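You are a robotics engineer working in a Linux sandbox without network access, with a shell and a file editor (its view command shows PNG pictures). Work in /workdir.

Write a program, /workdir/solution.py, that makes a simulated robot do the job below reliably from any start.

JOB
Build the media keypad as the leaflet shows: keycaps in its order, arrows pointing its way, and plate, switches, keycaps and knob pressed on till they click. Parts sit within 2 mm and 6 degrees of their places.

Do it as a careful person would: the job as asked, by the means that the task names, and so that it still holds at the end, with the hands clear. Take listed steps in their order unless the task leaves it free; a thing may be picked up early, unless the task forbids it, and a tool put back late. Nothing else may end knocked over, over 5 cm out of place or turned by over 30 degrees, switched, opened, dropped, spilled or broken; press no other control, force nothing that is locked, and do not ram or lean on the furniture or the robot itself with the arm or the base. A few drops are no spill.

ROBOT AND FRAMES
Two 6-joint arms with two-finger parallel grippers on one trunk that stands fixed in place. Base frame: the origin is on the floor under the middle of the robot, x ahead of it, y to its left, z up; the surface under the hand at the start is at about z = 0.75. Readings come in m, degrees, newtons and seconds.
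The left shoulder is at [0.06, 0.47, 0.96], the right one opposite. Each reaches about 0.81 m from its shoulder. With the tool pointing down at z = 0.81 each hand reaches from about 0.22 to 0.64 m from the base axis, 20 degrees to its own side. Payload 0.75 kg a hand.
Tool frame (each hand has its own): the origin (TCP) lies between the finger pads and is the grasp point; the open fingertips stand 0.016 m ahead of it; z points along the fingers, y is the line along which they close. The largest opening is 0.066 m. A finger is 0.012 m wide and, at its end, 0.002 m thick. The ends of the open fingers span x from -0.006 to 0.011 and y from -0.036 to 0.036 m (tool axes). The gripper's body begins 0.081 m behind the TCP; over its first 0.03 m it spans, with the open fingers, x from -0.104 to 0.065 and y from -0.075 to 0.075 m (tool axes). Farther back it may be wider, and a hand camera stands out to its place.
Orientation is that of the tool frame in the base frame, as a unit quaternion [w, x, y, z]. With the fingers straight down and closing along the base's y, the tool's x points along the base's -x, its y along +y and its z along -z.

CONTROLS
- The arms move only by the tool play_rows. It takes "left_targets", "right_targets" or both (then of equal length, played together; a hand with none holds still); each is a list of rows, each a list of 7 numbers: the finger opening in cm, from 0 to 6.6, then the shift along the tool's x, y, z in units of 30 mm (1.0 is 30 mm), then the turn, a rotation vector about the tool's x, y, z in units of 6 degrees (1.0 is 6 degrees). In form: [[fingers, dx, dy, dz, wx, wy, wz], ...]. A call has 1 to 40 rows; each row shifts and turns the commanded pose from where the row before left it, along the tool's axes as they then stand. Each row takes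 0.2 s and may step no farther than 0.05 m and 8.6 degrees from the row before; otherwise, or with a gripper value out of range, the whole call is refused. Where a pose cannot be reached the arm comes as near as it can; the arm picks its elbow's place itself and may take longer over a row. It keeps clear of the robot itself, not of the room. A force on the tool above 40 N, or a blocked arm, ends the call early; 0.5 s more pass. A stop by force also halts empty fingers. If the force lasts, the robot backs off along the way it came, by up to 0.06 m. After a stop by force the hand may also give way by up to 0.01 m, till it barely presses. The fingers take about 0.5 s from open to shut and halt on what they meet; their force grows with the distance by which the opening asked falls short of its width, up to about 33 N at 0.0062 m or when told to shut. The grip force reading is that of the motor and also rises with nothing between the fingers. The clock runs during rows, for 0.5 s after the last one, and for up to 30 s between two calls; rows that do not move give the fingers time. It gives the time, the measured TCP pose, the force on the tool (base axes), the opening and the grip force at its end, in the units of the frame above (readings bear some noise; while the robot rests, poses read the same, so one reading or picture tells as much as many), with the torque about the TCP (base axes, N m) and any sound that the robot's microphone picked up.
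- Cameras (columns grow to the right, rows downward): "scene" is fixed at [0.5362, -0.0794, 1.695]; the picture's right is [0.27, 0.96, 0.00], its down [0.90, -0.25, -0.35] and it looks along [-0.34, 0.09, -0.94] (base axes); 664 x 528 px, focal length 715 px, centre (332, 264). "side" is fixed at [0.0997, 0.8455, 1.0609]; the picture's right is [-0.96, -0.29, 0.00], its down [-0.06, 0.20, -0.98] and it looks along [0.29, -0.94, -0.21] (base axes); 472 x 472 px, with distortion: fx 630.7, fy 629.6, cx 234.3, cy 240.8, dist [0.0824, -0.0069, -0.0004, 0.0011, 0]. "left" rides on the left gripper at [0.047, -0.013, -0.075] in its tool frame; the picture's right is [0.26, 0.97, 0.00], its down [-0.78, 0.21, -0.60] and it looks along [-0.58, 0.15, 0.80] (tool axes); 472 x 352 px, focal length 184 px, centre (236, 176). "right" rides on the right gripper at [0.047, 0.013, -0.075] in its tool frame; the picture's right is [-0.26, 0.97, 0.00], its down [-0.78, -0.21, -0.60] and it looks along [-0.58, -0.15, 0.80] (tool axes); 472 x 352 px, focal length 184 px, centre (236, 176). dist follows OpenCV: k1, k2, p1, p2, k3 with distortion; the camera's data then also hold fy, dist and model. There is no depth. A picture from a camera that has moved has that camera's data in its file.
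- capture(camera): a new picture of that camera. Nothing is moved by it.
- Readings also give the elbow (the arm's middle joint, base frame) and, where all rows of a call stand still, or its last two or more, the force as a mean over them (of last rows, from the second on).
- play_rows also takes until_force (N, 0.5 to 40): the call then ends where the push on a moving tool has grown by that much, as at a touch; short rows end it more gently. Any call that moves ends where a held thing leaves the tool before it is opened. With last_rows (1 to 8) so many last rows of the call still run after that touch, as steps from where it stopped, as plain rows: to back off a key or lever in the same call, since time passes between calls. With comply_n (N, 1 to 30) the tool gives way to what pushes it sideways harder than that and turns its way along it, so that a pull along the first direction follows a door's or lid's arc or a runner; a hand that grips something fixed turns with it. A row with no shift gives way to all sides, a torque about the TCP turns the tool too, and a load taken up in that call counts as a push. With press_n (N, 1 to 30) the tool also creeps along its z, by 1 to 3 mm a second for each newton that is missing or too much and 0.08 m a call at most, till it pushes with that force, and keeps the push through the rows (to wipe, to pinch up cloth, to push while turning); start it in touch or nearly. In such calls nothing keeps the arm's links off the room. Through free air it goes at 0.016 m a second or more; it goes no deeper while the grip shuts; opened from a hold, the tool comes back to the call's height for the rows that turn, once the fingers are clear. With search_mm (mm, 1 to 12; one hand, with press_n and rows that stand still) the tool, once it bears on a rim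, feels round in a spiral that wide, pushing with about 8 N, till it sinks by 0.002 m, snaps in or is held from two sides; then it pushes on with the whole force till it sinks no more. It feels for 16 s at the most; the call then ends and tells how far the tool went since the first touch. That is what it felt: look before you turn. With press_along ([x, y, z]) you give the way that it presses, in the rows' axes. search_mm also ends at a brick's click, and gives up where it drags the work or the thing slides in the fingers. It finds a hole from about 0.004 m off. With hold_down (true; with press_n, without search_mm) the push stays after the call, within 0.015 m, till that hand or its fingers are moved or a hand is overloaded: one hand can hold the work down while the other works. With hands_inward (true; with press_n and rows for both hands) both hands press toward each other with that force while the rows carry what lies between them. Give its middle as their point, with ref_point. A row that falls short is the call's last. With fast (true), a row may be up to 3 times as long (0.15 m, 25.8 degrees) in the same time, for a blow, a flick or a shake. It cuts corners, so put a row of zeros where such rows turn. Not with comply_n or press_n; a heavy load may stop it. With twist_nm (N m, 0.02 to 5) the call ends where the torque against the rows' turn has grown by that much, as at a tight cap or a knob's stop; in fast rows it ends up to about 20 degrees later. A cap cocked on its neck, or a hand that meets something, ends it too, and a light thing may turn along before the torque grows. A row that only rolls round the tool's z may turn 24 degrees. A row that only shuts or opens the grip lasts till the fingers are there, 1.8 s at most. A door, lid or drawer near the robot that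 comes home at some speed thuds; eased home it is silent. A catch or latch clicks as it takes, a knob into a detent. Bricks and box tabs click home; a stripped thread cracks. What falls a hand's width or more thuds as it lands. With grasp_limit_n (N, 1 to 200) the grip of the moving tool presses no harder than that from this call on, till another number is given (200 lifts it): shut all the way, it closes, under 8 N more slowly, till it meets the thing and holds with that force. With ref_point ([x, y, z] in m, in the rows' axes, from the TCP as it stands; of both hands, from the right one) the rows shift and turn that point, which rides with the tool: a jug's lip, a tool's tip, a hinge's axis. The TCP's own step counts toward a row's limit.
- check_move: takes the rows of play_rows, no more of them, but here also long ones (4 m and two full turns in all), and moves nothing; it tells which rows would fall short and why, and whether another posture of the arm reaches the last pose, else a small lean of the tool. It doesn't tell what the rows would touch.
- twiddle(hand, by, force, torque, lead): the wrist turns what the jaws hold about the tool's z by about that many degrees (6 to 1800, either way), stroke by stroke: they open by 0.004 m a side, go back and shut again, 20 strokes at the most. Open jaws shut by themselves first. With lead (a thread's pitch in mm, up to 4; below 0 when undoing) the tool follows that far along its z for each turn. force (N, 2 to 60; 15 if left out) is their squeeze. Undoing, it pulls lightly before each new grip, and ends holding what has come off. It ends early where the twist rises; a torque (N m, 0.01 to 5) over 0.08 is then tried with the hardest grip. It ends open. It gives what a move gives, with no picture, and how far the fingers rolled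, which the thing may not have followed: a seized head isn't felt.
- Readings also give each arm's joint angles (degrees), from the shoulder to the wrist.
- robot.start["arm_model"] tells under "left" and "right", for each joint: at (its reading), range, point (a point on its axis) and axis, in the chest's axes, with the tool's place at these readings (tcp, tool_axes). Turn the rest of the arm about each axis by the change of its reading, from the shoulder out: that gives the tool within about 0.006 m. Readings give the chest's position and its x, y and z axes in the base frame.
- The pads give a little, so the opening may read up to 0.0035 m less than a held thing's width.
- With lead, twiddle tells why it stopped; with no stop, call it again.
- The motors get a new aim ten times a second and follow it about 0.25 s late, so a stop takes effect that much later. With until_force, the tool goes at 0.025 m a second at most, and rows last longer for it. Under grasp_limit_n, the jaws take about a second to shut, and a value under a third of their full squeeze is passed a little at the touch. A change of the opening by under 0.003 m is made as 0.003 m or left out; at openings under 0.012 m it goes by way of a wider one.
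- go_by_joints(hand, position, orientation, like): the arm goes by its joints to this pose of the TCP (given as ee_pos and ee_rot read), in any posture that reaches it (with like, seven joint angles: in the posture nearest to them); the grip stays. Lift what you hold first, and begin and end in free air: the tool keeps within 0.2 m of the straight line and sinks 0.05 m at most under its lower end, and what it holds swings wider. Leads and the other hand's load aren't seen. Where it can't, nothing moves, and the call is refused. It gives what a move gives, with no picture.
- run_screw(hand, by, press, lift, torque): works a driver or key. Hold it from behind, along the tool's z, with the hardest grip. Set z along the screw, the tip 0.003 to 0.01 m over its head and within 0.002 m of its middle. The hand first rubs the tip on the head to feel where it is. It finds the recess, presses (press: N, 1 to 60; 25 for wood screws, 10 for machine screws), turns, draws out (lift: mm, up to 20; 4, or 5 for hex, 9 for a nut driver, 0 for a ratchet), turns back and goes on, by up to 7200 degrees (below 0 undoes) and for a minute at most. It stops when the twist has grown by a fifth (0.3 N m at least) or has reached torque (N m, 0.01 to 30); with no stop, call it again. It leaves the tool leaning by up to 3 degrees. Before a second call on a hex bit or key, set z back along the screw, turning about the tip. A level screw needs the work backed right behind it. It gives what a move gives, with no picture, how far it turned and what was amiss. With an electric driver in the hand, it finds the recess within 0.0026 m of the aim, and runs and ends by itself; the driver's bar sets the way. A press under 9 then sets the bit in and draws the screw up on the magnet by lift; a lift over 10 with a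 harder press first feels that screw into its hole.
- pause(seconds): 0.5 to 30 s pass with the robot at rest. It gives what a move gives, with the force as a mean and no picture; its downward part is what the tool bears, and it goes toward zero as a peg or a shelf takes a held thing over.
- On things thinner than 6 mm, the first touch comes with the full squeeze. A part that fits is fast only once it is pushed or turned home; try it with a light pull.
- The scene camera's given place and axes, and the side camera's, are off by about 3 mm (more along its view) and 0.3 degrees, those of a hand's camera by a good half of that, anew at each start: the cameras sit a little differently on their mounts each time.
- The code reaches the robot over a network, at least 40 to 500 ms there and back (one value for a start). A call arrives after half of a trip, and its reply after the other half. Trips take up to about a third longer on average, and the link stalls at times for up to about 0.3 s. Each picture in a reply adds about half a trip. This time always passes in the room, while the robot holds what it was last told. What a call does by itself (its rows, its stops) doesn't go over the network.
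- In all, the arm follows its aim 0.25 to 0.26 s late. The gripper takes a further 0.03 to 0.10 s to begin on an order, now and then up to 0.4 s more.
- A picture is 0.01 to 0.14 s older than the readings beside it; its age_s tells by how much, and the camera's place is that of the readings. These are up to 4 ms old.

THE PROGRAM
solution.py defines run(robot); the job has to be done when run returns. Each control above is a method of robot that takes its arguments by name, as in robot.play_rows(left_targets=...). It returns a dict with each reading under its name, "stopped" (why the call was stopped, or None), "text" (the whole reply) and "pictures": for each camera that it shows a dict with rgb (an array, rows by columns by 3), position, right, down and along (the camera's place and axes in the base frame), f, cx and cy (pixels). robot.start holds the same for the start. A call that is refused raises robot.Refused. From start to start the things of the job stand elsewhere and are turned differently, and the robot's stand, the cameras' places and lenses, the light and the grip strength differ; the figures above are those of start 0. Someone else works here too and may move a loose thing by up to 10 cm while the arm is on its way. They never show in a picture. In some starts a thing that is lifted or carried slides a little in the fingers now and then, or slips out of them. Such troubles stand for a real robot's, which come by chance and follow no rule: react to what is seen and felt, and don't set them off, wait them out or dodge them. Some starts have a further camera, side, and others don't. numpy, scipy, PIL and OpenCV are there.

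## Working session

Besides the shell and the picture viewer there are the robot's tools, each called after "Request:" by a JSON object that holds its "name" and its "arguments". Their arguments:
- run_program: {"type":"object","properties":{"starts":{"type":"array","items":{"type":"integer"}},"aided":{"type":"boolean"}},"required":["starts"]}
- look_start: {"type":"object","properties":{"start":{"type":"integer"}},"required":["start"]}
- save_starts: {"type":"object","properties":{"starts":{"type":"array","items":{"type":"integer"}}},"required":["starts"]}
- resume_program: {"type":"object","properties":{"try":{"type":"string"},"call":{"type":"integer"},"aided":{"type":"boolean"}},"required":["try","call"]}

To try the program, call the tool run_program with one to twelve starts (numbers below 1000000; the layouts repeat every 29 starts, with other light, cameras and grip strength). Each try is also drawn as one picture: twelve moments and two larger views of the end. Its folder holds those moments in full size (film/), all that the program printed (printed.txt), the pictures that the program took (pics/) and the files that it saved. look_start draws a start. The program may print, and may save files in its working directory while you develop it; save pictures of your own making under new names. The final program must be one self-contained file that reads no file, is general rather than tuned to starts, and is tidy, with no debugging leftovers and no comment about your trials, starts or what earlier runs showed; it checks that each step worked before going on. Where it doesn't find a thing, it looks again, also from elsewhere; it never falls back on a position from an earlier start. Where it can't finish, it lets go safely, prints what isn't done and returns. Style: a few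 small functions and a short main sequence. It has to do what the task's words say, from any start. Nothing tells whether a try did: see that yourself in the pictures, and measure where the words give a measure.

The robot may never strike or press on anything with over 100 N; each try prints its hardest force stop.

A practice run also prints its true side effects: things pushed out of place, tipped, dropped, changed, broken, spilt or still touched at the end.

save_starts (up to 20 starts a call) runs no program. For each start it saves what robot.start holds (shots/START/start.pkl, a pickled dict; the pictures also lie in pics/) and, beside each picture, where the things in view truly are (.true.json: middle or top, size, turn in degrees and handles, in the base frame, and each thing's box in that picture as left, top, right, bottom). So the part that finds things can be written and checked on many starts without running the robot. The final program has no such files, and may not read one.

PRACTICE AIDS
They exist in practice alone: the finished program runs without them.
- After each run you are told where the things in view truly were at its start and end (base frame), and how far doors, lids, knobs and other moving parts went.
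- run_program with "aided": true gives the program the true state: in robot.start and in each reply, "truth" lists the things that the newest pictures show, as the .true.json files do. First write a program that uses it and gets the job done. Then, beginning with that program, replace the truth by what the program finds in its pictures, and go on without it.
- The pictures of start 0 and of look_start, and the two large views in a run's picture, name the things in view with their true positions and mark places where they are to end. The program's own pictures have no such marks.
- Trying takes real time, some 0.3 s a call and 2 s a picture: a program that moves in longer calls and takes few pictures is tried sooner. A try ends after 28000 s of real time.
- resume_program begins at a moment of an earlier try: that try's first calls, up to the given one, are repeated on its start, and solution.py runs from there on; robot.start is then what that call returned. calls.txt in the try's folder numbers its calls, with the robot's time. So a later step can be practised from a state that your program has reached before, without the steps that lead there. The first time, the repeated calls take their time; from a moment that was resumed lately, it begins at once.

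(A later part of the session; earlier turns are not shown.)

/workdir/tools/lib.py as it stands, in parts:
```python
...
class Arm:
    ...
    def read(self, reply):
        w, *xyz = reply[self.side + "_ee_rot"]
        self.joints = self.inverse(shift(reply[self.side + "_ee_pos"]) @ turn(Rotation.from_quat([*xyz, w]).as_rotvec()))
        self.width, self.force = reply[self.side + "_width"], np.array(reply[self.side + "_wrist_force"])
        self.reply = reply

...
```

Request:
{"name": "run_program", "arguments": {"starts": [1024,1025,1026,1027,1028,1029,1030,1031,1032,1033,1034,1035]}}

```text
start 1024: the program ran to its end; ended at 997 s after 776 calls; force stops 0; side effects: none; picture: runs/102_start1024/film.png
truly, at the start (base frame, m): keypad case middle [0.341, 0.114, 0.774], turned -21.0 degrees; keypad circuit board middle [0.377, 0.261, 0.779], turned -88.0 degrees; switch plate middle [0.287, 0.258, 0.771], turned -88.0 degrees; key switch middle [0.245, -0.011, 0.768], turned -48.0 degrees; key switch middle [0.348, 0.035, 0.768], turned 113.0 degrees; key switch middle [0.261, -0.062, 0.768], turned 54.0 degrees; key switch middle [0.319, -0.064, 0.768], turned 90.0 degrees; key switch middle [0.329, -0.245, 0.757], turned 7.0 degrees; keycap middle [0.322, -0.149, 0.765], turned -165.0 degrees; keycap middle [0.376, -0.202, 0.765], turned -101.0 degrees; keycap middle [0.362, -0.237, 0.761], turned 22.0 degrees; keycap middle [0.433, -0.22, 0.765], turned 176.0 degrees; keycap middle [0.439, 0.039, 0.765], turned -54.0 degrees; knurled knob middle [0.301, 0.005, 0.769], turned -46.0 degrees; project board middle [0.338, 0.064, 0.759], turned -88.0 degrees; leaflet middle [0.568, 0.06, 0.883], turned -90.0 degrees
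truly, at the end (base frame, m): keypad case middle [0.336, 0.121, 0.774], turned -22.0 degrees; keypad circuit board middle [0.336, 0.12, 0.79], turned -22.0 degrees; switch plate middle [0.336, 0.121, 0.784], turned -22.0 degrees; key switch middle [0.339, 0.119, 0.789], turned -112.0 degrees; key switch middle [0.286, 0.141, 0.789], turned -113.0 degrees; key switch middle [0.357, 0.112, 0.789], turned -113.0 degrees; key switch middle [0.321, 0.127, 0.789], turned 68.0 degrees; key switch middle [0.304, 0.134, 0.789], turned 68.0 degrees; keycap middle [0.286, 0.141, 0.797], turned -22.0 degrees; keycap middle [0.304, 0.134, 0.797], turned -23.0 degrees; keycap middle [0.321, 0.127, 0.797], turned -23.0 degrees; keycap middle [0.339, 0.119, 0.797], turned -22.0 degrees; keycap middle [0.357, 0.112, 0.797], turned 68.0 degrees; knurled knob middle [0.384, 0.101, 0.796], turned -134.0 degrees; ruler middle [0.239, 0.564, 0.751], turned -90.0 degrees; steel parts dish middle [0.38, 0.46, 0.771], turned 0.0 degrees

start 1025: the program ran to its end; ended at 1142 s after 879 calls; force stops 0; side effects: none; picture: runs/102_start1025/film.png
truly, at the start (base frame, m): keypad case middle [0.32, 0.224, 0.774], turned -5.0 degrees; keypad circuit board middle [0.385, 0.405, 0.779], turned -90.0 degrees; switch plate middle [0.295, 0.405, 0.771], turned -90.0 degrees; key switch middle [0.205, 0.303, 0.757], turned 154.0 degrees; key switch middle [0.42, 0.113, 0.768], turned 42.0 degrees; key switch middle [0.371, -0.063, 0.768], turned -171.0 degrees; key switch middle [0.32, 0.022, 0.768], turned 154.0 degrees; key switch middle [0.412, 0.012, 0.768], turned 44.0 degrees; keycap middle [0.344, 0.107, 0.765], turned -144.0 degrees; keycap middle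 [0.299, 0.168, 0.765], turned 63.0 degrees; keycap middle [0.336, -0.065, 0.765], turned 21.0 degrees; keycap middle [0.209, -0.053, 0.754], turned 170.0 degrees; keycap middle [0.432, 0.075, 0.765], turned 110.0 degrees; knurled knob middle [0.353, 0.152, 0.769], turned -95.0 degrees; project board middle [0.34, 0.21, 0.759], turned -90.0 degrees; precision screwdriver middle [0.573, -0.072, 0.756], turned -6.0 degrees
truly, at the end (base frame, m): keypad case middle [0.317, 0.226, 0.774], turned -6.0 degrees; keypad circuit board middle [0.317, 0.227, 0.79], turned -5.0 degrees; switch plate middle [0.317, 0.226, 0.784], turned -5.0 degrees; key switch middle [0.264, 0.231, 0.789], turned 174.0 degrees; key switch middle [0.34, 0.224, 0.789], turned 84.0 degrees; key switch middle [0.321, 0.226, 0.789], turned -5.0 degrees; key switch middle [0.283, 0.23, 0.789], turned -5.0 degrees; keycap middle [0.264, 0.231, 0.797], turned -5.0 degrees; keycap middle [0.283, 0.23, 0.797], turned -6.0 degrees; keycap middle [0.302, 0.228, 0.797], turned -5.0 degrees; keycap middle [0.321, 0.226, 0.797], turned -6.0 degrees; keycap middle [0.34, 0.224, 0.797], turned 84.0 degrees; knurled knob middle [0.369, 0.222, 0.796], turned 82.0 degrees; steel parts dish middle [0.38, 0.61, 0.771], turned 0.0 degrees; ruler middle [0.253, 0.691, 0.751], turned -90.0 degrees; power resistor middle [0.332, 0.793, 0.758], turned -82.0 degrees

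start 1026: the program ran to its end; ended at 1182 s after 872 calls; force stops 0; side effects: none; picture: runs/102_start1026/film.png
truly, at the start (base frame, m): keypad case middle [0.395, 0.11, 0.774], turned -90.0 degrees; keypad circuit board middle [0.385, 0.305, 0.779], turned -90.0 degrees; switch plate middle [0.295, 0.305, 0.771], turned -90.0 degrees; key switch middle [0.381, 0.001, 0.768], turned 171.0 degrees; key switch middle [0.345, -0.117, 0.768], turned -145.0 degrees; key switch middle [0.376, -0.158, 0.768], turned 86.0 degrees; key switch middle [0.237, -0.083, 0.768], turned 12.0 degrees; key switch middle [0.28, -0.198, 0.758], turned 12.0 degrees; keycap middle [0.307, 0.051, 0.765], turned -9.0 degrees; keycap middle [0.443, 0.02, 0.765], turned 129.0 degrees; keycap middle [0.461, 0.087, 0.754], turned -179.0 degrees; keycap middle [0.243, 0.072, 0.765], turned -136.0 degrees; keycap middle [0.328, -0.174, 0.765], turned 126.0 degrees; knurled knob middle [0.433, -0.101, 0.769], turned -124.0 degrees; project board middle [0.34, 0.11, 0.759], turned -90.0 degrees; leaflet middle [0.568, 0.11, 0.883], turned -90.0 degrees
truly, at the end (base frame, m): keypad case middle [0.392, 0.111, 0.774], turned -91.0 degrees; keypad circuit board middle [0.392, 0.111, 0.79], turned 89.0 degrees; switch plate middle [0.392, 0.111, 0.784], turned 89.0 degrees; key switch middle [0.393, 0.133, 0.789], turned -180.0 degrees; key switch middle [0.392, 0.076, 0.789], turned 179.0 degrees; key switch middle [0.392, 0.095, 0.789], turned 90.0 degrees; key switch middle [0.392, 0.114, 0.789], turned 89.0 degrees; key switch middle [0.392, 0.057, 0.789], turned -91.0 degrees; keycap middle [0.392, 0.057, 0.797], turned 90.0 degrees; keycap middle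 [0.392, 0.076, 0.797], turned 90.0 degrees; keycap middle [0.392, 0.095, 0.797], turned 89.0 degrees; keycap middle [0.392, 0.114, 0.797], turned -91.0 degrees; keycap middle [0.393, 0.133, 0.797], turned 0.0 degrees; knurled knob middle [0.393, 0.163, 0.796], turned -68.0 degrees; steel parts dish middle [0.371, 0.501, 0.771], turned -1.0 degrees; ruler middle [0.248, 0.588, 0.751], turned -91.0 degrees

start 1027: the program ran to its end; ended at 1215 s after 758 calls; force stops 0; side effects: none; picture: runs/102_start1027/film.png
truly, at the start (base frame, m): keypad case middle [0.445, 0.11, 0.774], turned -90.0 degrees; keypad circuit board middle [0.435, 0.305, 0.779], turned -90.0 degrees; switch plate middle [0.345, 0.305, 0.771], turned -90.0 degrees; key switch middle [0.372, -0.022, 0.768], turned -100.0 degrees; key switch middle [0.371, -0.141, 0.768], turned 45.0 degrees; key switch middle [0.446, -0.178, 0.768], turned 33.0 degrees; key switch middle [0.488, -0.099, 0.768], turned -137.0 degrees; key switch middle [0.379, 0.039, 0.768], turned -69.0 degrees; keycap middle [0.397, 0.074, 0.765], turned -73.0 degrees; keycap middle [0.511, 0.037, 0.754], turned 91.0 degrees; keycap middle [0.316, -0.164, 0.765], turned -2.0 degrees; keycap middle [0.461, 0.001, 0.765], turned -90.0 degrees; keycap middle [0.31, 0.083, 0.765], turned -105.0 degrees; knurled knob middle [0.265, -0.082, 0.76], turned 73.0 degrees; project board middle [0.39, 0.11, 0.759], turned -90.0 degrees; precision screwdriver middle [0.623, -0.171, 0.756], turned -6.0 degrees
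truly, at the end (base frame, m): keypad case middle [0.407, 0.136, 0.774], turned 16.0 degrees; keypad circuit board middle [0.406, 0.137, 0.79], turned -164.0 degrees; switch plate middle [0.407, 0.136, 0.784], turned -164.0 degrees; key switch middle [0.44, 0.146, 0.789], turned -165.0 degrees; key switch middle [0.385, 0.13, 0.789], turned -74.0 degrees; key switch middle [0.404, 0.135, 0.789], turned -165.0 degrees; key switch middle [0.422, 0.141, 0.789], turned 15.0 degrees; key switch middle [0.459, 0.151, 0.789], turned 16.0 degrees; keycap middle [0.459, 0.151, 0.797], turned -165.0 degrees; keycap middle [0.44, 0.146, 0.797], turned -165.0 degrees; keycap middle [0.422, 0.141, 0.797], turned -165.0 degrees; keycap middle [0.404, 0.135, 0.797], turned 105.0 degrees; keycap middle [0.385, 0.13, 0.797], turned 16.0 degrees; knurled knob middle [0.356, 0.122, 0.796], turned -143.0 degrees; ruler middle [0.301, 0.602, 0.751], turned -93.0 degrees; steel parts dish middle [0.423, 0.497, 0.771], turned -3.0 degrees

start 1028: the program ran to its end; ended at 1199 s after 884 calls; force stops 0; side effects: none; picture: runs/102_start1028/film.png
truly, at the start (base frame, m): keypad case middle [0.391, 0.101, 0.774], turned -7.0 degrees; keypad circuit board middle [0.435, 0.255, 0.779], turned -90.0 degrees; switch plate middle [0.345, 0.255, 0.771], turned -90.0 degrees; key switch middle [0.411, -0.063, 0.768], turned -60.0 degrees; key switch middle [0.313, -0.076, 0.769], turned -88.0 degrees; key switch middle [0.44, -0.194, 0.768], turned 46.0 degrees; key switch middle [0.362, -0.022, 0.768], turned -172.0 degrees; key switch middle [0.304, -0.152, 0.768], turned 115.0 degrees; keycap middle [0.414, -0.24, 0.762], turned -156.0 degrees; keycap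 middle [0.295, -0.02, 0.765], turned 36.0 degrees; keycap middle [0.387, -0.172, 0.765], turned 69.0 degrees; keycap middle [0.3, -0.109, 0.765], turned 105.0 degrees; keycap middle [0.292, -0.205, 0.765], turned -72.0 degrees; knurled knob middle [0.347, -0.213, 0.769], turned 106.0 degrees; project board middle [0.39, 0.06, 0.759], turned -90.0 degrees; leaflet middle [0.618, 0.06, 0.883], turned -90.0 degrees
truly, at the end (base frame, m): keypad case middle [0.39, 0.104, 0.774], turned -5.0 degrees; keypad circuit board middle [0.39, 0.104, 0.79], turned 175.0 degrees; switch plate middle [0.39, 0.104, 0.784], turned 175.0 degrees; key switch middle [0.406, 0.103, 0.789], turned 175.0 degrees; key switch middle [0.368, 0.106, 0.789], turned 175.0 degrees; key switch middle [0.444, 0.099, 0.789], turned 84.0 degrees; key switch middle [0.425, 0.101, 0.789], turned 86.0 degrees; key switch middle [0.387, 0.104, 0.789], turned -5.0 degrees; keycap middle [0.444, 0.099, 0.797], turned 175.0 degrees; keycap middle [0.425, 0.101, 0.797], turned 175.0 degrees; keycap middle [0.406, 0.103, 0.797], turned 176.0 degrees; keycap middle [0.387, 0.104, 0.797], turned 175.0 degrees; keycap middle [0.368, 0.106, 0.797], turned -95.0 degrees; knurled knob middle [0.338, 0.108, 0.796], turned 108.0 degrees; ruler middle [0.308, 0.564, 0.751], turned -93.0 degrees; steel parts dish middle [0.43, 0.46, 0.771], turned 0.0 degrees

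start 1029: the program ran to its end; ended at 1105 s after 837 calls; force stops 0; side effects: none; picture: runs/102_start1029/film.png
truly, at the start (base frame, m): keypad case middle [0.267, 0.228, 0.774], turned 89.0 degrees; keypad circuit board middle [0.385, 0.405, 0.779], turned -90.0 degrees; switch plate middle [0.295, 0.405, 0.771], turned -90.0 degrees; key switch middle [0.315, -0.035, 0.768], turned 6.0 degrees; key switch middle [0.422, 0.007, 0.768], turned -104.0 degrees; key switch middle [0.459, 0.072, 0.757], turned -99.0 degrees; key switch middle [0.343, -0.083, 0.768], turned -35.0 degrees; key switch middle [0.22, 0.01, 0.758], turned 115.0 degrees; keycap middle [0.286, -0.114, 0.754], turned -90.0 degrees; keycap middle [0.313, 0.02, 0.765], turned 168.0 degrees; keycap middle [0.244, -0.046, 0.765], turned -13.0 degrees; keycap middle [0.438, -0.063, 0.765], turned 152.0 degrees; keycap middle [0.379, -0.077, 0.765], turned 63.0 degrees; knurled knob middle [0.365, -0.009, 0.769], turned 141.0 degrees; project board middle [0.34, 0.21, 0.759], turned -90.0 degrees; leaflet middle [0.568, 0.21, 0.883], turned -90.0 degrees
truly, at the end (base frame, m): keypad case middle [0.265, 0.229, 0.774], turned 89.0 degrees; keypad circuit board middle [0.265, 0.229, 0.79], turned -91.0 degrees; switch plate middle [0.265, 0.229, 0.784], turned -91.0 degrees; key switch middle [0.265, 0.207, 0.789], turned 179.0 degrees; key switch middle [0.266, 0.245, 0.789], turned 0.0 degrees; key switch middle [0.266, 0.283, 0.789], turned -1.0 degrees; key switch middle [0.265, 0.226, 0.789], turned -1.0 degrees; keycap middle [0.266, 0.283, 0.797], turned -90.0 degrees; keycap middle [0.266, 0.264, 0.797], turned -92.0 degrees; keycap middle [0.266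, 0.245, 0.797], turned -91.0 degrees; keycap middle [0.265, 0.226, 0.797], turned 179.0 degrees; keycap middle [0.265, 0.207, 0.797], turned 89.0 degrees; knurled knob middle [0.265, 0.177, 0.796], turned 140.0 degrees; steel parts dish middle [0.38, 0.61, 0.771], turned 0.0 degrees; ruler middle [0.251, 0.696, 0.751], turned -90.0 degrees; power resistor middle [0.324, 0.8, 0.758], turned -84.0 degrees

start 1030: the program ran to its end; ended at 938 s after 688 calls; force stops 0; side effects: none; picture: runs/102_start1030/film.png
truly, at the start (base frame, m): keypad case middle [0.382, 0.248, 0.774], turned 168.0 degrees; keypad circuit board middle [0.435, 0.405, 0.779], turned -90.0 degrees; switch plate middle [0.345, 0.405, 0.771], turned -90.0 degrees; key switch middle [0.304, -0.057, 0.768], turned 123.0 degrees; key switch middle [0.297, 0.087, 0.768], turned -36.0 degrees; key switch middle [0.514, 0.181, 0.757], turned 57.0 degrees; key switch middle [0.358, -0.11, 0.757], turned 10.0 degrees; key switch middle [0.358, 0.017, 0.768], turned -174.0 degrees; keycap middle [0.299, 0.175, 0.765], turned 139.0 degrees; keycap middle [0.491, 0.108, 0.765], turned 97.0 degrees; keycap middle [0.419, 0.118, 0.765], turned -67.0 degrees; keycap middle [0.418, 0.081, 0.765], turned -87.0 degrees; keycap middle [0.432, 0.032, 0.765], turned 171.0 degrees; knurled knob middle [0.461, -0.066, 0.769], turned -177.0 degrees; precision screwdriver middle [0.623, -0.071, 0.756], turned -6.0 degrees; project board middle [0.39, 0.21, 0.759], turned -90.0 degrees
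truly, at the end (base frame, m): keypad case middle [0.38, 0.25, 0.774], turned 168.0 degrees; keypad circuit board middle [0.379, 0.25, 0.79], turned -12.0 degrees; switch plate middle [0.38, 0.25, 0.784], turned -12.0 degrees; key switch middle [0.364, 0.253, 0.789], turned 78.0 degrees; key switch middle [0.383, 0.249, 0.789], turned -102.0 degrees; key switch middle [0.327, 0.261, 0.789], turned -102.0 degrees; key switch middle [0.346, 0.257, 0.789], turned 168.0 degrees; key switch middle [0.401, 0.245, 0.789], turned -12.0 degrees; keycap middle [0.327, 0.261, 0.797], turned -12.0 degrees; keycap middle [0.346, 0.257, 0.797], turned -10.0 degrees; keycap middle [0.364, 0.253, 0.797], turned -12.0 degrees; keycap middle [0.383, 0.249, 0.797], turned 168.0 degrees; keycap middle [0.401, 0.245, 0.797], turned -11.0 degrees; knurled knob middle [0.43, 0.239, 0.796], turned 101.0 degrees; ruler middle [0.288, 0.702, 0.751], turned -89.0 degrees; steel parts dish middle [0.43, 0.61, 0.771], turned 0.0 degrees

start 1031: the program ran to its end; ended at 898 s after 671 calls; force stops 0; side effects: none; picture: runs/102_start1031/film.png
truly, at the start (base frame, m): keypad case middle [0.276, 0.177, 0.774], turned -105.0 degrees; keypad circuit board middle [0.385, 0.355, 0.779], turned -90.0 degrees; switch plate middle [0.295, 0.355, 0.771], turned -90.0 degrees; key switch middle [0.246, 0.062, 0.768], turned 28.0 degrees; key switch middle [0.36, 0.104, 0.768], turned -97.0 degrees; key switch middle [0.318, -0.109, 0.768], turned 114.0 degrees; key switch middle [0.347, -0.005, 0.768], turned -83.0 degrees; key switch middle [0.24, 0.016, 0.768], turned -35.0 degrees; keycap middle [0.334, -0.057, 0.765], turned -163.0 degrees; keycap middle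 [0.238, -0.036, 0.765], turned 19.0 degrees; keycap middle [0.403, -0.145, 0.754], turned 180.0 degrees; keycap middle [0.428, 0.079, 0.765], turned -66.0 degrees; keycap middle [0.381, -0.033, 0.765], turned 63.0 degrees; knurled knob middle [0.244, -0.119, 0.769], turned -175.0 degrees; project board middle [0.34, 0.16, 0.759], turned -90.0 degrees; leaflet middle [0.561, 0.167, 0.883], turned -91.0 degrees
truly, at the end (base frame, m): keypad case middle [0.273, 0.179, 0.774], turned -106.0 degrees; keypad circuit board middle [0.273, 0.179, 0.79], turned -106.0 degrees; switch plate middle [0.273, 0.179, 0.784], turned -106.0 degrees; key switch middle [0.267, 0.157, 0.789], turned -105.0 degrees; key switch middle [0.287, 0.231, 0.789], turned -106.0 degrees; key switch middle [0.272, 0.176, 0.789], turned 164.0 degrees; key switch middle [0.277, 0.194, 0.789], turned -105.0 degrees; key switch middle [0.282, 0.212, 0.789], turned -106.0 degrees; keycap middle [0.287, 0.231, 0.797], turned -106.0 degrees; keycap middle [0.282, 0.212, 0.797], turned -106.0 degrees; keycap middle [0.277, 0.194, 0.797], turned -106.0 degrees; keycap middle [0.272, 0.176, 0.797], turned 165.0 degrees; keycap middle [0.267, 0.157, 0.797], turned 164.0 degrees; knurled knob middle [0.258, 0.129, 0.796], turned 143.0 degrees; steel parts dish middle [0.373, 0.549, 0.771], turned -4.0 degrees; ruler middle [0.241, 0.645, 0.751], turned -91.0 degrees

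start 1032: the program ran to its end; ended at 1433 s after 971 calls; force stops 0; side effects: none; picture: runs/102_start1032/film.png
truly, at the start (base frame, m): keypad case middle [0.376, 0.121, 0.774], turned 5.0 degrees; keypad circuit board middle [0.423, 0.26, 0.779], turned -89.0 degrees; switch plate middle [0.333, 0.258, 0.771], turned -89.0 degrees; key switch middle [0.3, -0.131, 0.768], turned -90.0 degrees; key switch middle [0.473, 0.032, 0.768], turned 35.0 degrees; key switch middle [0.313, 0.035, 0.768], turned -15.0 degrees; key switch middle [0.374, -0.013, 0.768], turned 18.0 degrees; key switch middle [0.319, -0.215, 0.768], turned 14.0 degrees; keycap middle [0.386, -0.224, 0.765], turned 72.0 degrees; keycap middle [0.505, -0.196, 0.754], turned -169.0 degrees; keycap middle [0.441, -0.255, 0.754], turned -160.0 degrees; keycap middle [0.428, 0.025, 0.765], turned 16.0 degrees; keycap middle [0.473, -0.225, 0.765], turned -16.0 degrees; knurled knob middle [0.506, -0.111, 0.76], turned -88.0 degrees; project board middle [0.382, 0.064, 0.759], turned -89.0 degrees; leaflet middle [0.618, 0.06, 0.883], turned -90.0 degrees
truly, at the end (base frame, m): keypad case middle [0.375, 0.123, 0.774], turned 6.0 degrees; keypad circuit board middle [0.375, 0.123, 0.79], turned -174.0 degrees; switch plate middle [0.375, 0.123, 0.784], turned -174.0 degrees; key switch middle [0.372, 0.122, 0.789], turned -84.0 degrees; key switch middle [0.391, 0.124, 0.789], turned 96.0 degrees; key switch middle [0.429, 0.128, 0.789], turned 95.0 degrees; key switch middle [0.41, 0.126, 0.789], turned 7.0 degrees; key switch middle [0.353, 0.12, 0.789], turned -174.0 degrees; keycap middle [0.429, 0.128, 0.797], turned -175.0 degrees; keycap middle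 [0.41, 0.126, 0.797], turned -175.0 degrees; keycap middle [0.391, 0.124, 0.797], turned -174.0 degrees; keycap middle [0.372, 0.122, 0.797], turned -84.0 degrees; keycap middle [0.353, 0.12, 0.797], turned -174.0 degrees; knurled knob middle [0.323, 0.118, 0.796], turned -105.0 degrees; ruler middle [0.29, 0.562, 0.751], turned -91.0 degrees; steel parts dish middle [0.44, 0.454, 0.771], turned 2.0 degrees

start 1033: the program ran to its end; ended at 1011 s after 746 calls; force stops 0; side effects: none; picture: runs/102_start1033/film.png
truly, at the start (base frame, m): keypad case middle [0.279, 0.146, 0.774], turned 45.0 degrees; keypad circuit board middle [0.385, 0.355, 0.779], turned -90.0 degrees; switch plate middle [0.295, 0.355, 0.771], turned -90.0 degrees; key switch middle [0.292, -0.113, 0.768], turned -111.0 degrees; key switch middle [0.46, -0.004, 0.757], turned 104.0 degrees; key switch middle [0.385, 0.026, 0.768], turned -178.0 degrees; key switch middle [0.355, -0.059, 0.768], turned -132.0 degrees; key switch middle [0.456, -0.138, 0.757], turned 136.0 degrees; keycap middle [0.413, -0.071, 0.765], turned -136.0 degrees; keycap middle [0.437, 0.132, 0.765], turned -124.0 degrees; keycap middle [0.436, 0.08, 0.765], turned -7.0 degrees; keycap middle [0.396, -0.162, 0.754], turned -34.0 degrees; keycap middle [0.313, -0.055, 0.765], turned 1.0 degrees; knurled knob middle [0.25, -0.101, 0.769], turned -112.0 degrees; leaflet middle [0.568, 0.16, 0.883], turned -90.0 degrees; project board middle [0.34, 0.16, 0.759], turned -90.0 degrees
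truly, at the end (base frame, m): keypad case middle [0.276, 0.148, 0.774], turned 45.0 degrees; keypad circuit board middle [0.277, 0.148, 0.79], turned -135.0 degrees; switch plate middle [0.276, 0.148, 0.784], turned -135.0 degrees; key switch middle [0.261, 0.132, 0.789], turned 135.0 degrees; key switch middle [0.301, 0.173, 0.789], turned -135.0 degrees; key switch middle [0.288, 0.159, 0.789], turned 135.0 degrees; key switch middle [0.274, 0.146, 0.789], turned 45.0 degrees; keycap middle [0.315, 0.186, 0.797], turned -135.0 degrees; keycap middle [0.301, 0.173, 0.797], turned -135.0 degrees; keycap middle [0.288, 0.159, 0.797], turned -135.0 degrees; keycap middle [0.274, 0.146, 0.797], turned 45.0 degrees; keycap middle [0.261, 0.132, 0.797], turned -134.0 degrees; knurled knob middle [0.24, 0.111, 0.796], turned -109.0 degrees; ruler middle [0.241, 0.628, 0.751], turned -89.0 degrees; steel parts dish middle [0.376, 0.556, 0.771], turned -3.0 degrees; power resistor middle [0.326, 0.715, 0.758], turned -84.0 degrees

start 1034: the program ran to its end; ended at 1025 s after 696 calls; force stops 0; side effects: none; picture: runs/102_start1034/film.png
truly, at the start (base frame, m): keypad case middle [0.444, 0.155, 0.774], turned -90.0 degrees; keypad circuit board middle [0.435, 0.35, 0.779], turned -90.0 degrees; switch plate middle [0.345, 0.351, 0.771], turned -90.0 degrees; key switch middle [0.441, 0.046, 0.768], turned -146.0 degrees; key switch middle [0.458, -0.102, 0.768], turned -37.0 degrees; key switch middle [0.341, -0.191, 0.757], turned -1.0 degrees; key switch middle [0.302, 0.024, 0.768], turned 73.0 degrees; key switch middle [0.332, -0.081, 0.77], turned -90.0 degrees; keycap middle [0.396, 0.043, 0.765], turned 129.0 degrees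; keycap middle [0.404, -0.033, 0.765], turned 132.0 degrees; keycap middle [0.396, 0.086, 0.765], turned 37.0 degrees; keycap middle [0.355, 0.126, 0.765], turned -95.0 degrees; keycap middle [0.297, -0.09, 0.765], turned -30.0 degrees; knurled knob middle [0.385, -0.131, 0.769], turned 67.0 degrees; leaflet middle [0.618, 0.16, 0.883], turned -90.0 degrees; project board middle [0.389, 0.155, 0.759], turned -90.0 degrees
truly, at the end (base frame, m): keypad case middle [0.441, 0.158, 0.774], turned -91.0 degrees; keypad circuit board middle [0.44, 0.158, 0.79], turned 89.0 degrees; switch plate middle [0.441, 0.158, 0.784], turned 89.0 degrees; key switch middle [0.44, 0.123, 0.789], turned 179.0 degrees; key switch middle [0.44, 0.142, 0.789], turned -2.0 degrees; key switch middle [0.439, 0.104, 0.789], turned -92.0 degrees; key switch middle [0.441, 0.161, 0.789], turned -2.0 degrees; key switch middle [0.441, 0.18, 0.789], turned -92.0 degrees; keycap middle [0.439, 0.104, 0.797], turned 88.0 degrees; keycap middle [0.44, 0.123, 0.797], turned 89.0 degrees; keycap middle [0.44, 0.142, 0.797], turned 88.0 degrees; keycap middle [0.441, 0.161, 0.797], turned 87.0 degrees; keycap middle [0.441, 0.18, 0.797], turned 178.0 degrees; knurled knob middle [0.441, 0.21, 0.796], turned -40.0 degrees; steel parts dish middle [0.42, 0.553, 0.771], turned -1.0 degrees; ruler middle [0.301, 0.692, 0.751], turned -87.0 degrees

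start 1035: the program ran to its end; ended at 1007 s after 747 calls; force stops 0; side effects: none; picture: runs/102_start1035/film.png
truly, at the start (base frame, m): keypad case middle [0.435, 0.246, 0.774], turned 173.0 degrees; keypad circuit board middle [0.485, 0.405, 0.779], turned -90.0 degrees; switch plate middle [0.395, 0.405, 0.771], turned -90.0 degrees; key switch middle [0.343, 0.05, 0.768], turned 146.0 degrees; key switch middle [0.317, 0.24, 0.757], turned -144.0 degrees; key switch middle [0.556, -0.113, 0.758], turned -9.0 degrees; key switch middle [0.443, 0.184, 0.768], turned 135.0 degrees; key switch middle [0.542, 0.018, 0.768], turned 161.0 degrees; keycap middle [0.327, 0.015, 0.761], turned -112.0 degrees; keycap middle [0.345, 0.146, 0.765], turned 174.0 degrees; keycap middle [0.414, -0.081, 0.765], turned -25.0 degrees; keycap middle [0.312, -0.044, 0.754], turned 69.0 degrees; keycap middle [0.33, 0.106, 0.762], turned 47.0 degrees; knurled knob middle [0.484, -0.071, 0.769], turned -107.0 degrees; project board middle [0.44, 0.21, 0.759], turned -90.0 degrees; precision screwdriver middle [0.673, -0.072, 0.756], turned -6.0 degrees
truly, at the end (base frame, m): keypad case middle [0.432, 0.248, 0.774], turned 173.0 degrees; keypad circuit board middle [0.432, 0.249, 0.79], turned -7.0 degrees; switch plate middle [0.432, 0.248, 0.784], turned -6.0 degrees; key switch middle [0.454, 0.246, 0.789], turned 84.0 degrees; key switch middle [0.435, 0.248, 0.789], turned 84.0 degrees; key switch middle [0.378, 0.254, 0.789], turned 84.0 degrees; key switch middle [0.416, 0.25, 0.789], turned -96.0 degrees; key switch middle [0.397, 0.252, 0.789], turned -97.0 degrees; keycap middle [0.378, 0.254, 0.797], turned -6.0 degrees; keycap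 middle [0.397, 0.252, 0.797], turned -6.0 degrees; keycap middle [0.416, 0.25, 0.797], turned -6.0 degrees; keycap middle [0.435, 0.248, 0.797], turned 84.0 degrees; keycap middle [0.454, 0.246, 0.797], turned -6.0 degrees; knurled knob middle [0.483, 0.243, 0.796], turned 108.0 degrees; steel parts dish middle [0.476, 0.605, 0.771], turned -1.0 degrees; ruler middle [0.363, 0.752, 0.751], turned -89.0 degrees
```

```bash
cd /workdir; cat tools/t_final2.py; echo ----; cat tools/t_leaf2.py; for s in $(seq 1024 1035); do echo $s $(ls runs/102_start$s/pics | grep -c 'scene.png') $(cat runs/102_start$s/printed.txt | wc -c) $(grep -ci thud runs/102_start$s/calls.txt); done; head -5 runs/102_start1024/calls.txt
```

```text
"""Enlarged crops of the finished keypad in the last film frame, turned so that the knob is on the right."""
import sys,glob,cv2,json,numpy as np
from PIL import Image
ends={1000:(.267,.227,-91),1001:(.379,.249,-11),1002:(.274,.187,-90),1003:(.373,.125,-173),1004:(.276,.148,-136),1005:(.439,.158,89),
1006:(.43,.248,-7),1007:(.407,.053,-135),1008:(.408,.135,-164),1009:(.348,.093,-151),1010:(.437,.122,12),1011:(.341,.125,-179)}
tiles=[]
for s,(x,y,yaw) in ends.items():
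    d=glob.glob(f'/workdir/runs/090_start{s}')[0]
    im=np.array(Image.open(sorted(glob.glob(d+'/film/*.png'))[-1]).convert('RGB'))
    c=json.load(open(sorted(glob.glob(d+'/pics/*scene.json'))[0]))
    if s==1000: print(im.shape,c)
    R=np.array([c['right'],c['down'],c['along']]); p=np.array(c['position'])
    u,v=np.meshgrid(np.arange(-95,95,0.3),np.arange(36,-36,-0.3)); a=np.radians(yaw)
    P=np.stack([x+(u*np.cos(a)-v*np.sin(a))/1000,y+(u*np.sin(a)+v*np.cos(a))/1000,0*u+0.801],-1)
    q=(P-p)@R.T; k=im.shape[0]/(2*c['cy'])
    px=((c['f']*q[...,:2]/q[...,2:]+[c['cx'],c['cy']])*k-0.5+[(im.shape[1]-2*c['cx']*k)/2,0]).astype(np.float32)
    t=cv2.remap(im,px,None,cv2.INTER_CUBIC)
    cv2.putText(t,str(s),(5,22),0,0.8,(255,0,255),2); tiles.append(t)
Image.fromarray(np.vstack([np.hstack(tiles[i:i+2]) for i in range(0,12,2)])).save('/workdir/tmp/a.png')
----
"""For each run, the calibration picture that shows the leaflet's FROM ABOVE panel best, straightened."""
import sys,glob,cv2,json,numpy as np
from PIL import Image
sys.path.insert(0,'/workdir'); import solution as S
tiles=[]
for d in sorted(glob.glob('/workdir/runs/090_start*')):
    f=sorted(glob.glob(d+'/pics/*scene.json'),key=lambda f:int(f.split('/')[-1].split('_')[0]))
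    f=f[1] if f[0].split('/')[-1].startswith('000') else f[0]
    load=lambda f: dict(json.load(open(f)),rgb=np.array(Image.open(f[:-4]+'png').convert('RGB')))
    v=S.View(load(f)); board,_=S.find_board(v); L=S.find_leaflet(v,board)
    u,w=np.meshgrid(np.arange(90,225,0.33),np.arange(100,45,-0.33))
    P=S.carry(L,(np.stack([u,w*np.sin(S.LEAFLET_LEAN),w*np.cos(S.LEAFLET_LEAN)-11],-1)*S.MM).reshape(-1,3))
    best=None
    for g in glob.glob(d+'/pics/*.json'):
        if 'scene' not in g or g.split('/')[-1].startswith('000'): continue
        c=json.load(open(g)); 
        pose=S.camera_pose(c); q=S.carry(S.inv(pose),P[::997]); px=q[:,:2]/np.maximum(q[:,2:],1e-3)*c['f']+[c['cx'],c['cy']]
        ok=(q[:,2]>0.02)&(px>0).all(1)&(px<[2*c['cx'],2*c['cy']]).all(1)
        if 'scene' not in g: ok&=px[:,1]<135
        sc=ok.mean()**4*cv2.contourArea(cv2.convexHull(px.clip(-999,999).astype(np.float32)))
        if best is None or sc>best[0]: best=(sc,g)
    c=load(best[1]); vv=S.View(c)
    px=(vv.project(P).reshape(u.shape+(2,))-0.5).astype(np.float32)
    t=cv2.remap(c['rgb'],px,None,cv2.INTER_CUBIC); cv2.putText(t,d[-4:]+' '+best[1].split('/')[-1][:-5],(5,22),0,0.7,(255,0,255),2); tiles.append(t)
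Image.fromarray(np.vstack([np.hstack(tiles[i:i+3]) for i in range(0,12,3)])).save('/workdir/tmp/b.png')
1024 2 0 0
1025 2 0 0
1026 2 0 0
1027 2 0 0
1028 2 0 0
1029 2 0 0
1030 2 0 0
1031 2 0 0
1032 2 0 0
1033 2 0 0
1034 2 0 0
1035 2 0 0
1 1.8 s go_by_joints
2 2.6 s go_by_joints
3 4.5 s go_by_joints
4 5.3 s go_by_joints
5 5.3 s capture
```

```bash
cd /workdir/tools && python3 - <<'E'
import re
s=open('t_final2.py').read()
a=s.index('ends={'); b=s.index('tiles=[]')
s=s[:a]+'''ends={1024:(.336,.121,-22),1025:(.317,.226,-5),1026:(.392,.111,89),1027:(.407,.136,-164),1028:(.39,.104,175),1029:(.265,.229,-91),
1030:(.38,.25,-12),1031:(.273,.179,-106),1032:(.375,.123,-174),1033:(.276,.148,-135),1034:(.441,.158,89),1035:(.432,.248,-6)}
'''+s[b:]
s=s.replace('090_start','102_start'); open('t_final2.py','w').write(s)
s=open('t_leaf2.py').read().replace('090_start','102_start'); open('t_leaf2.py','w').write(s)
E
python3 t_final2.py; python3 t_leaf2.py
```

```text
(no output)
```

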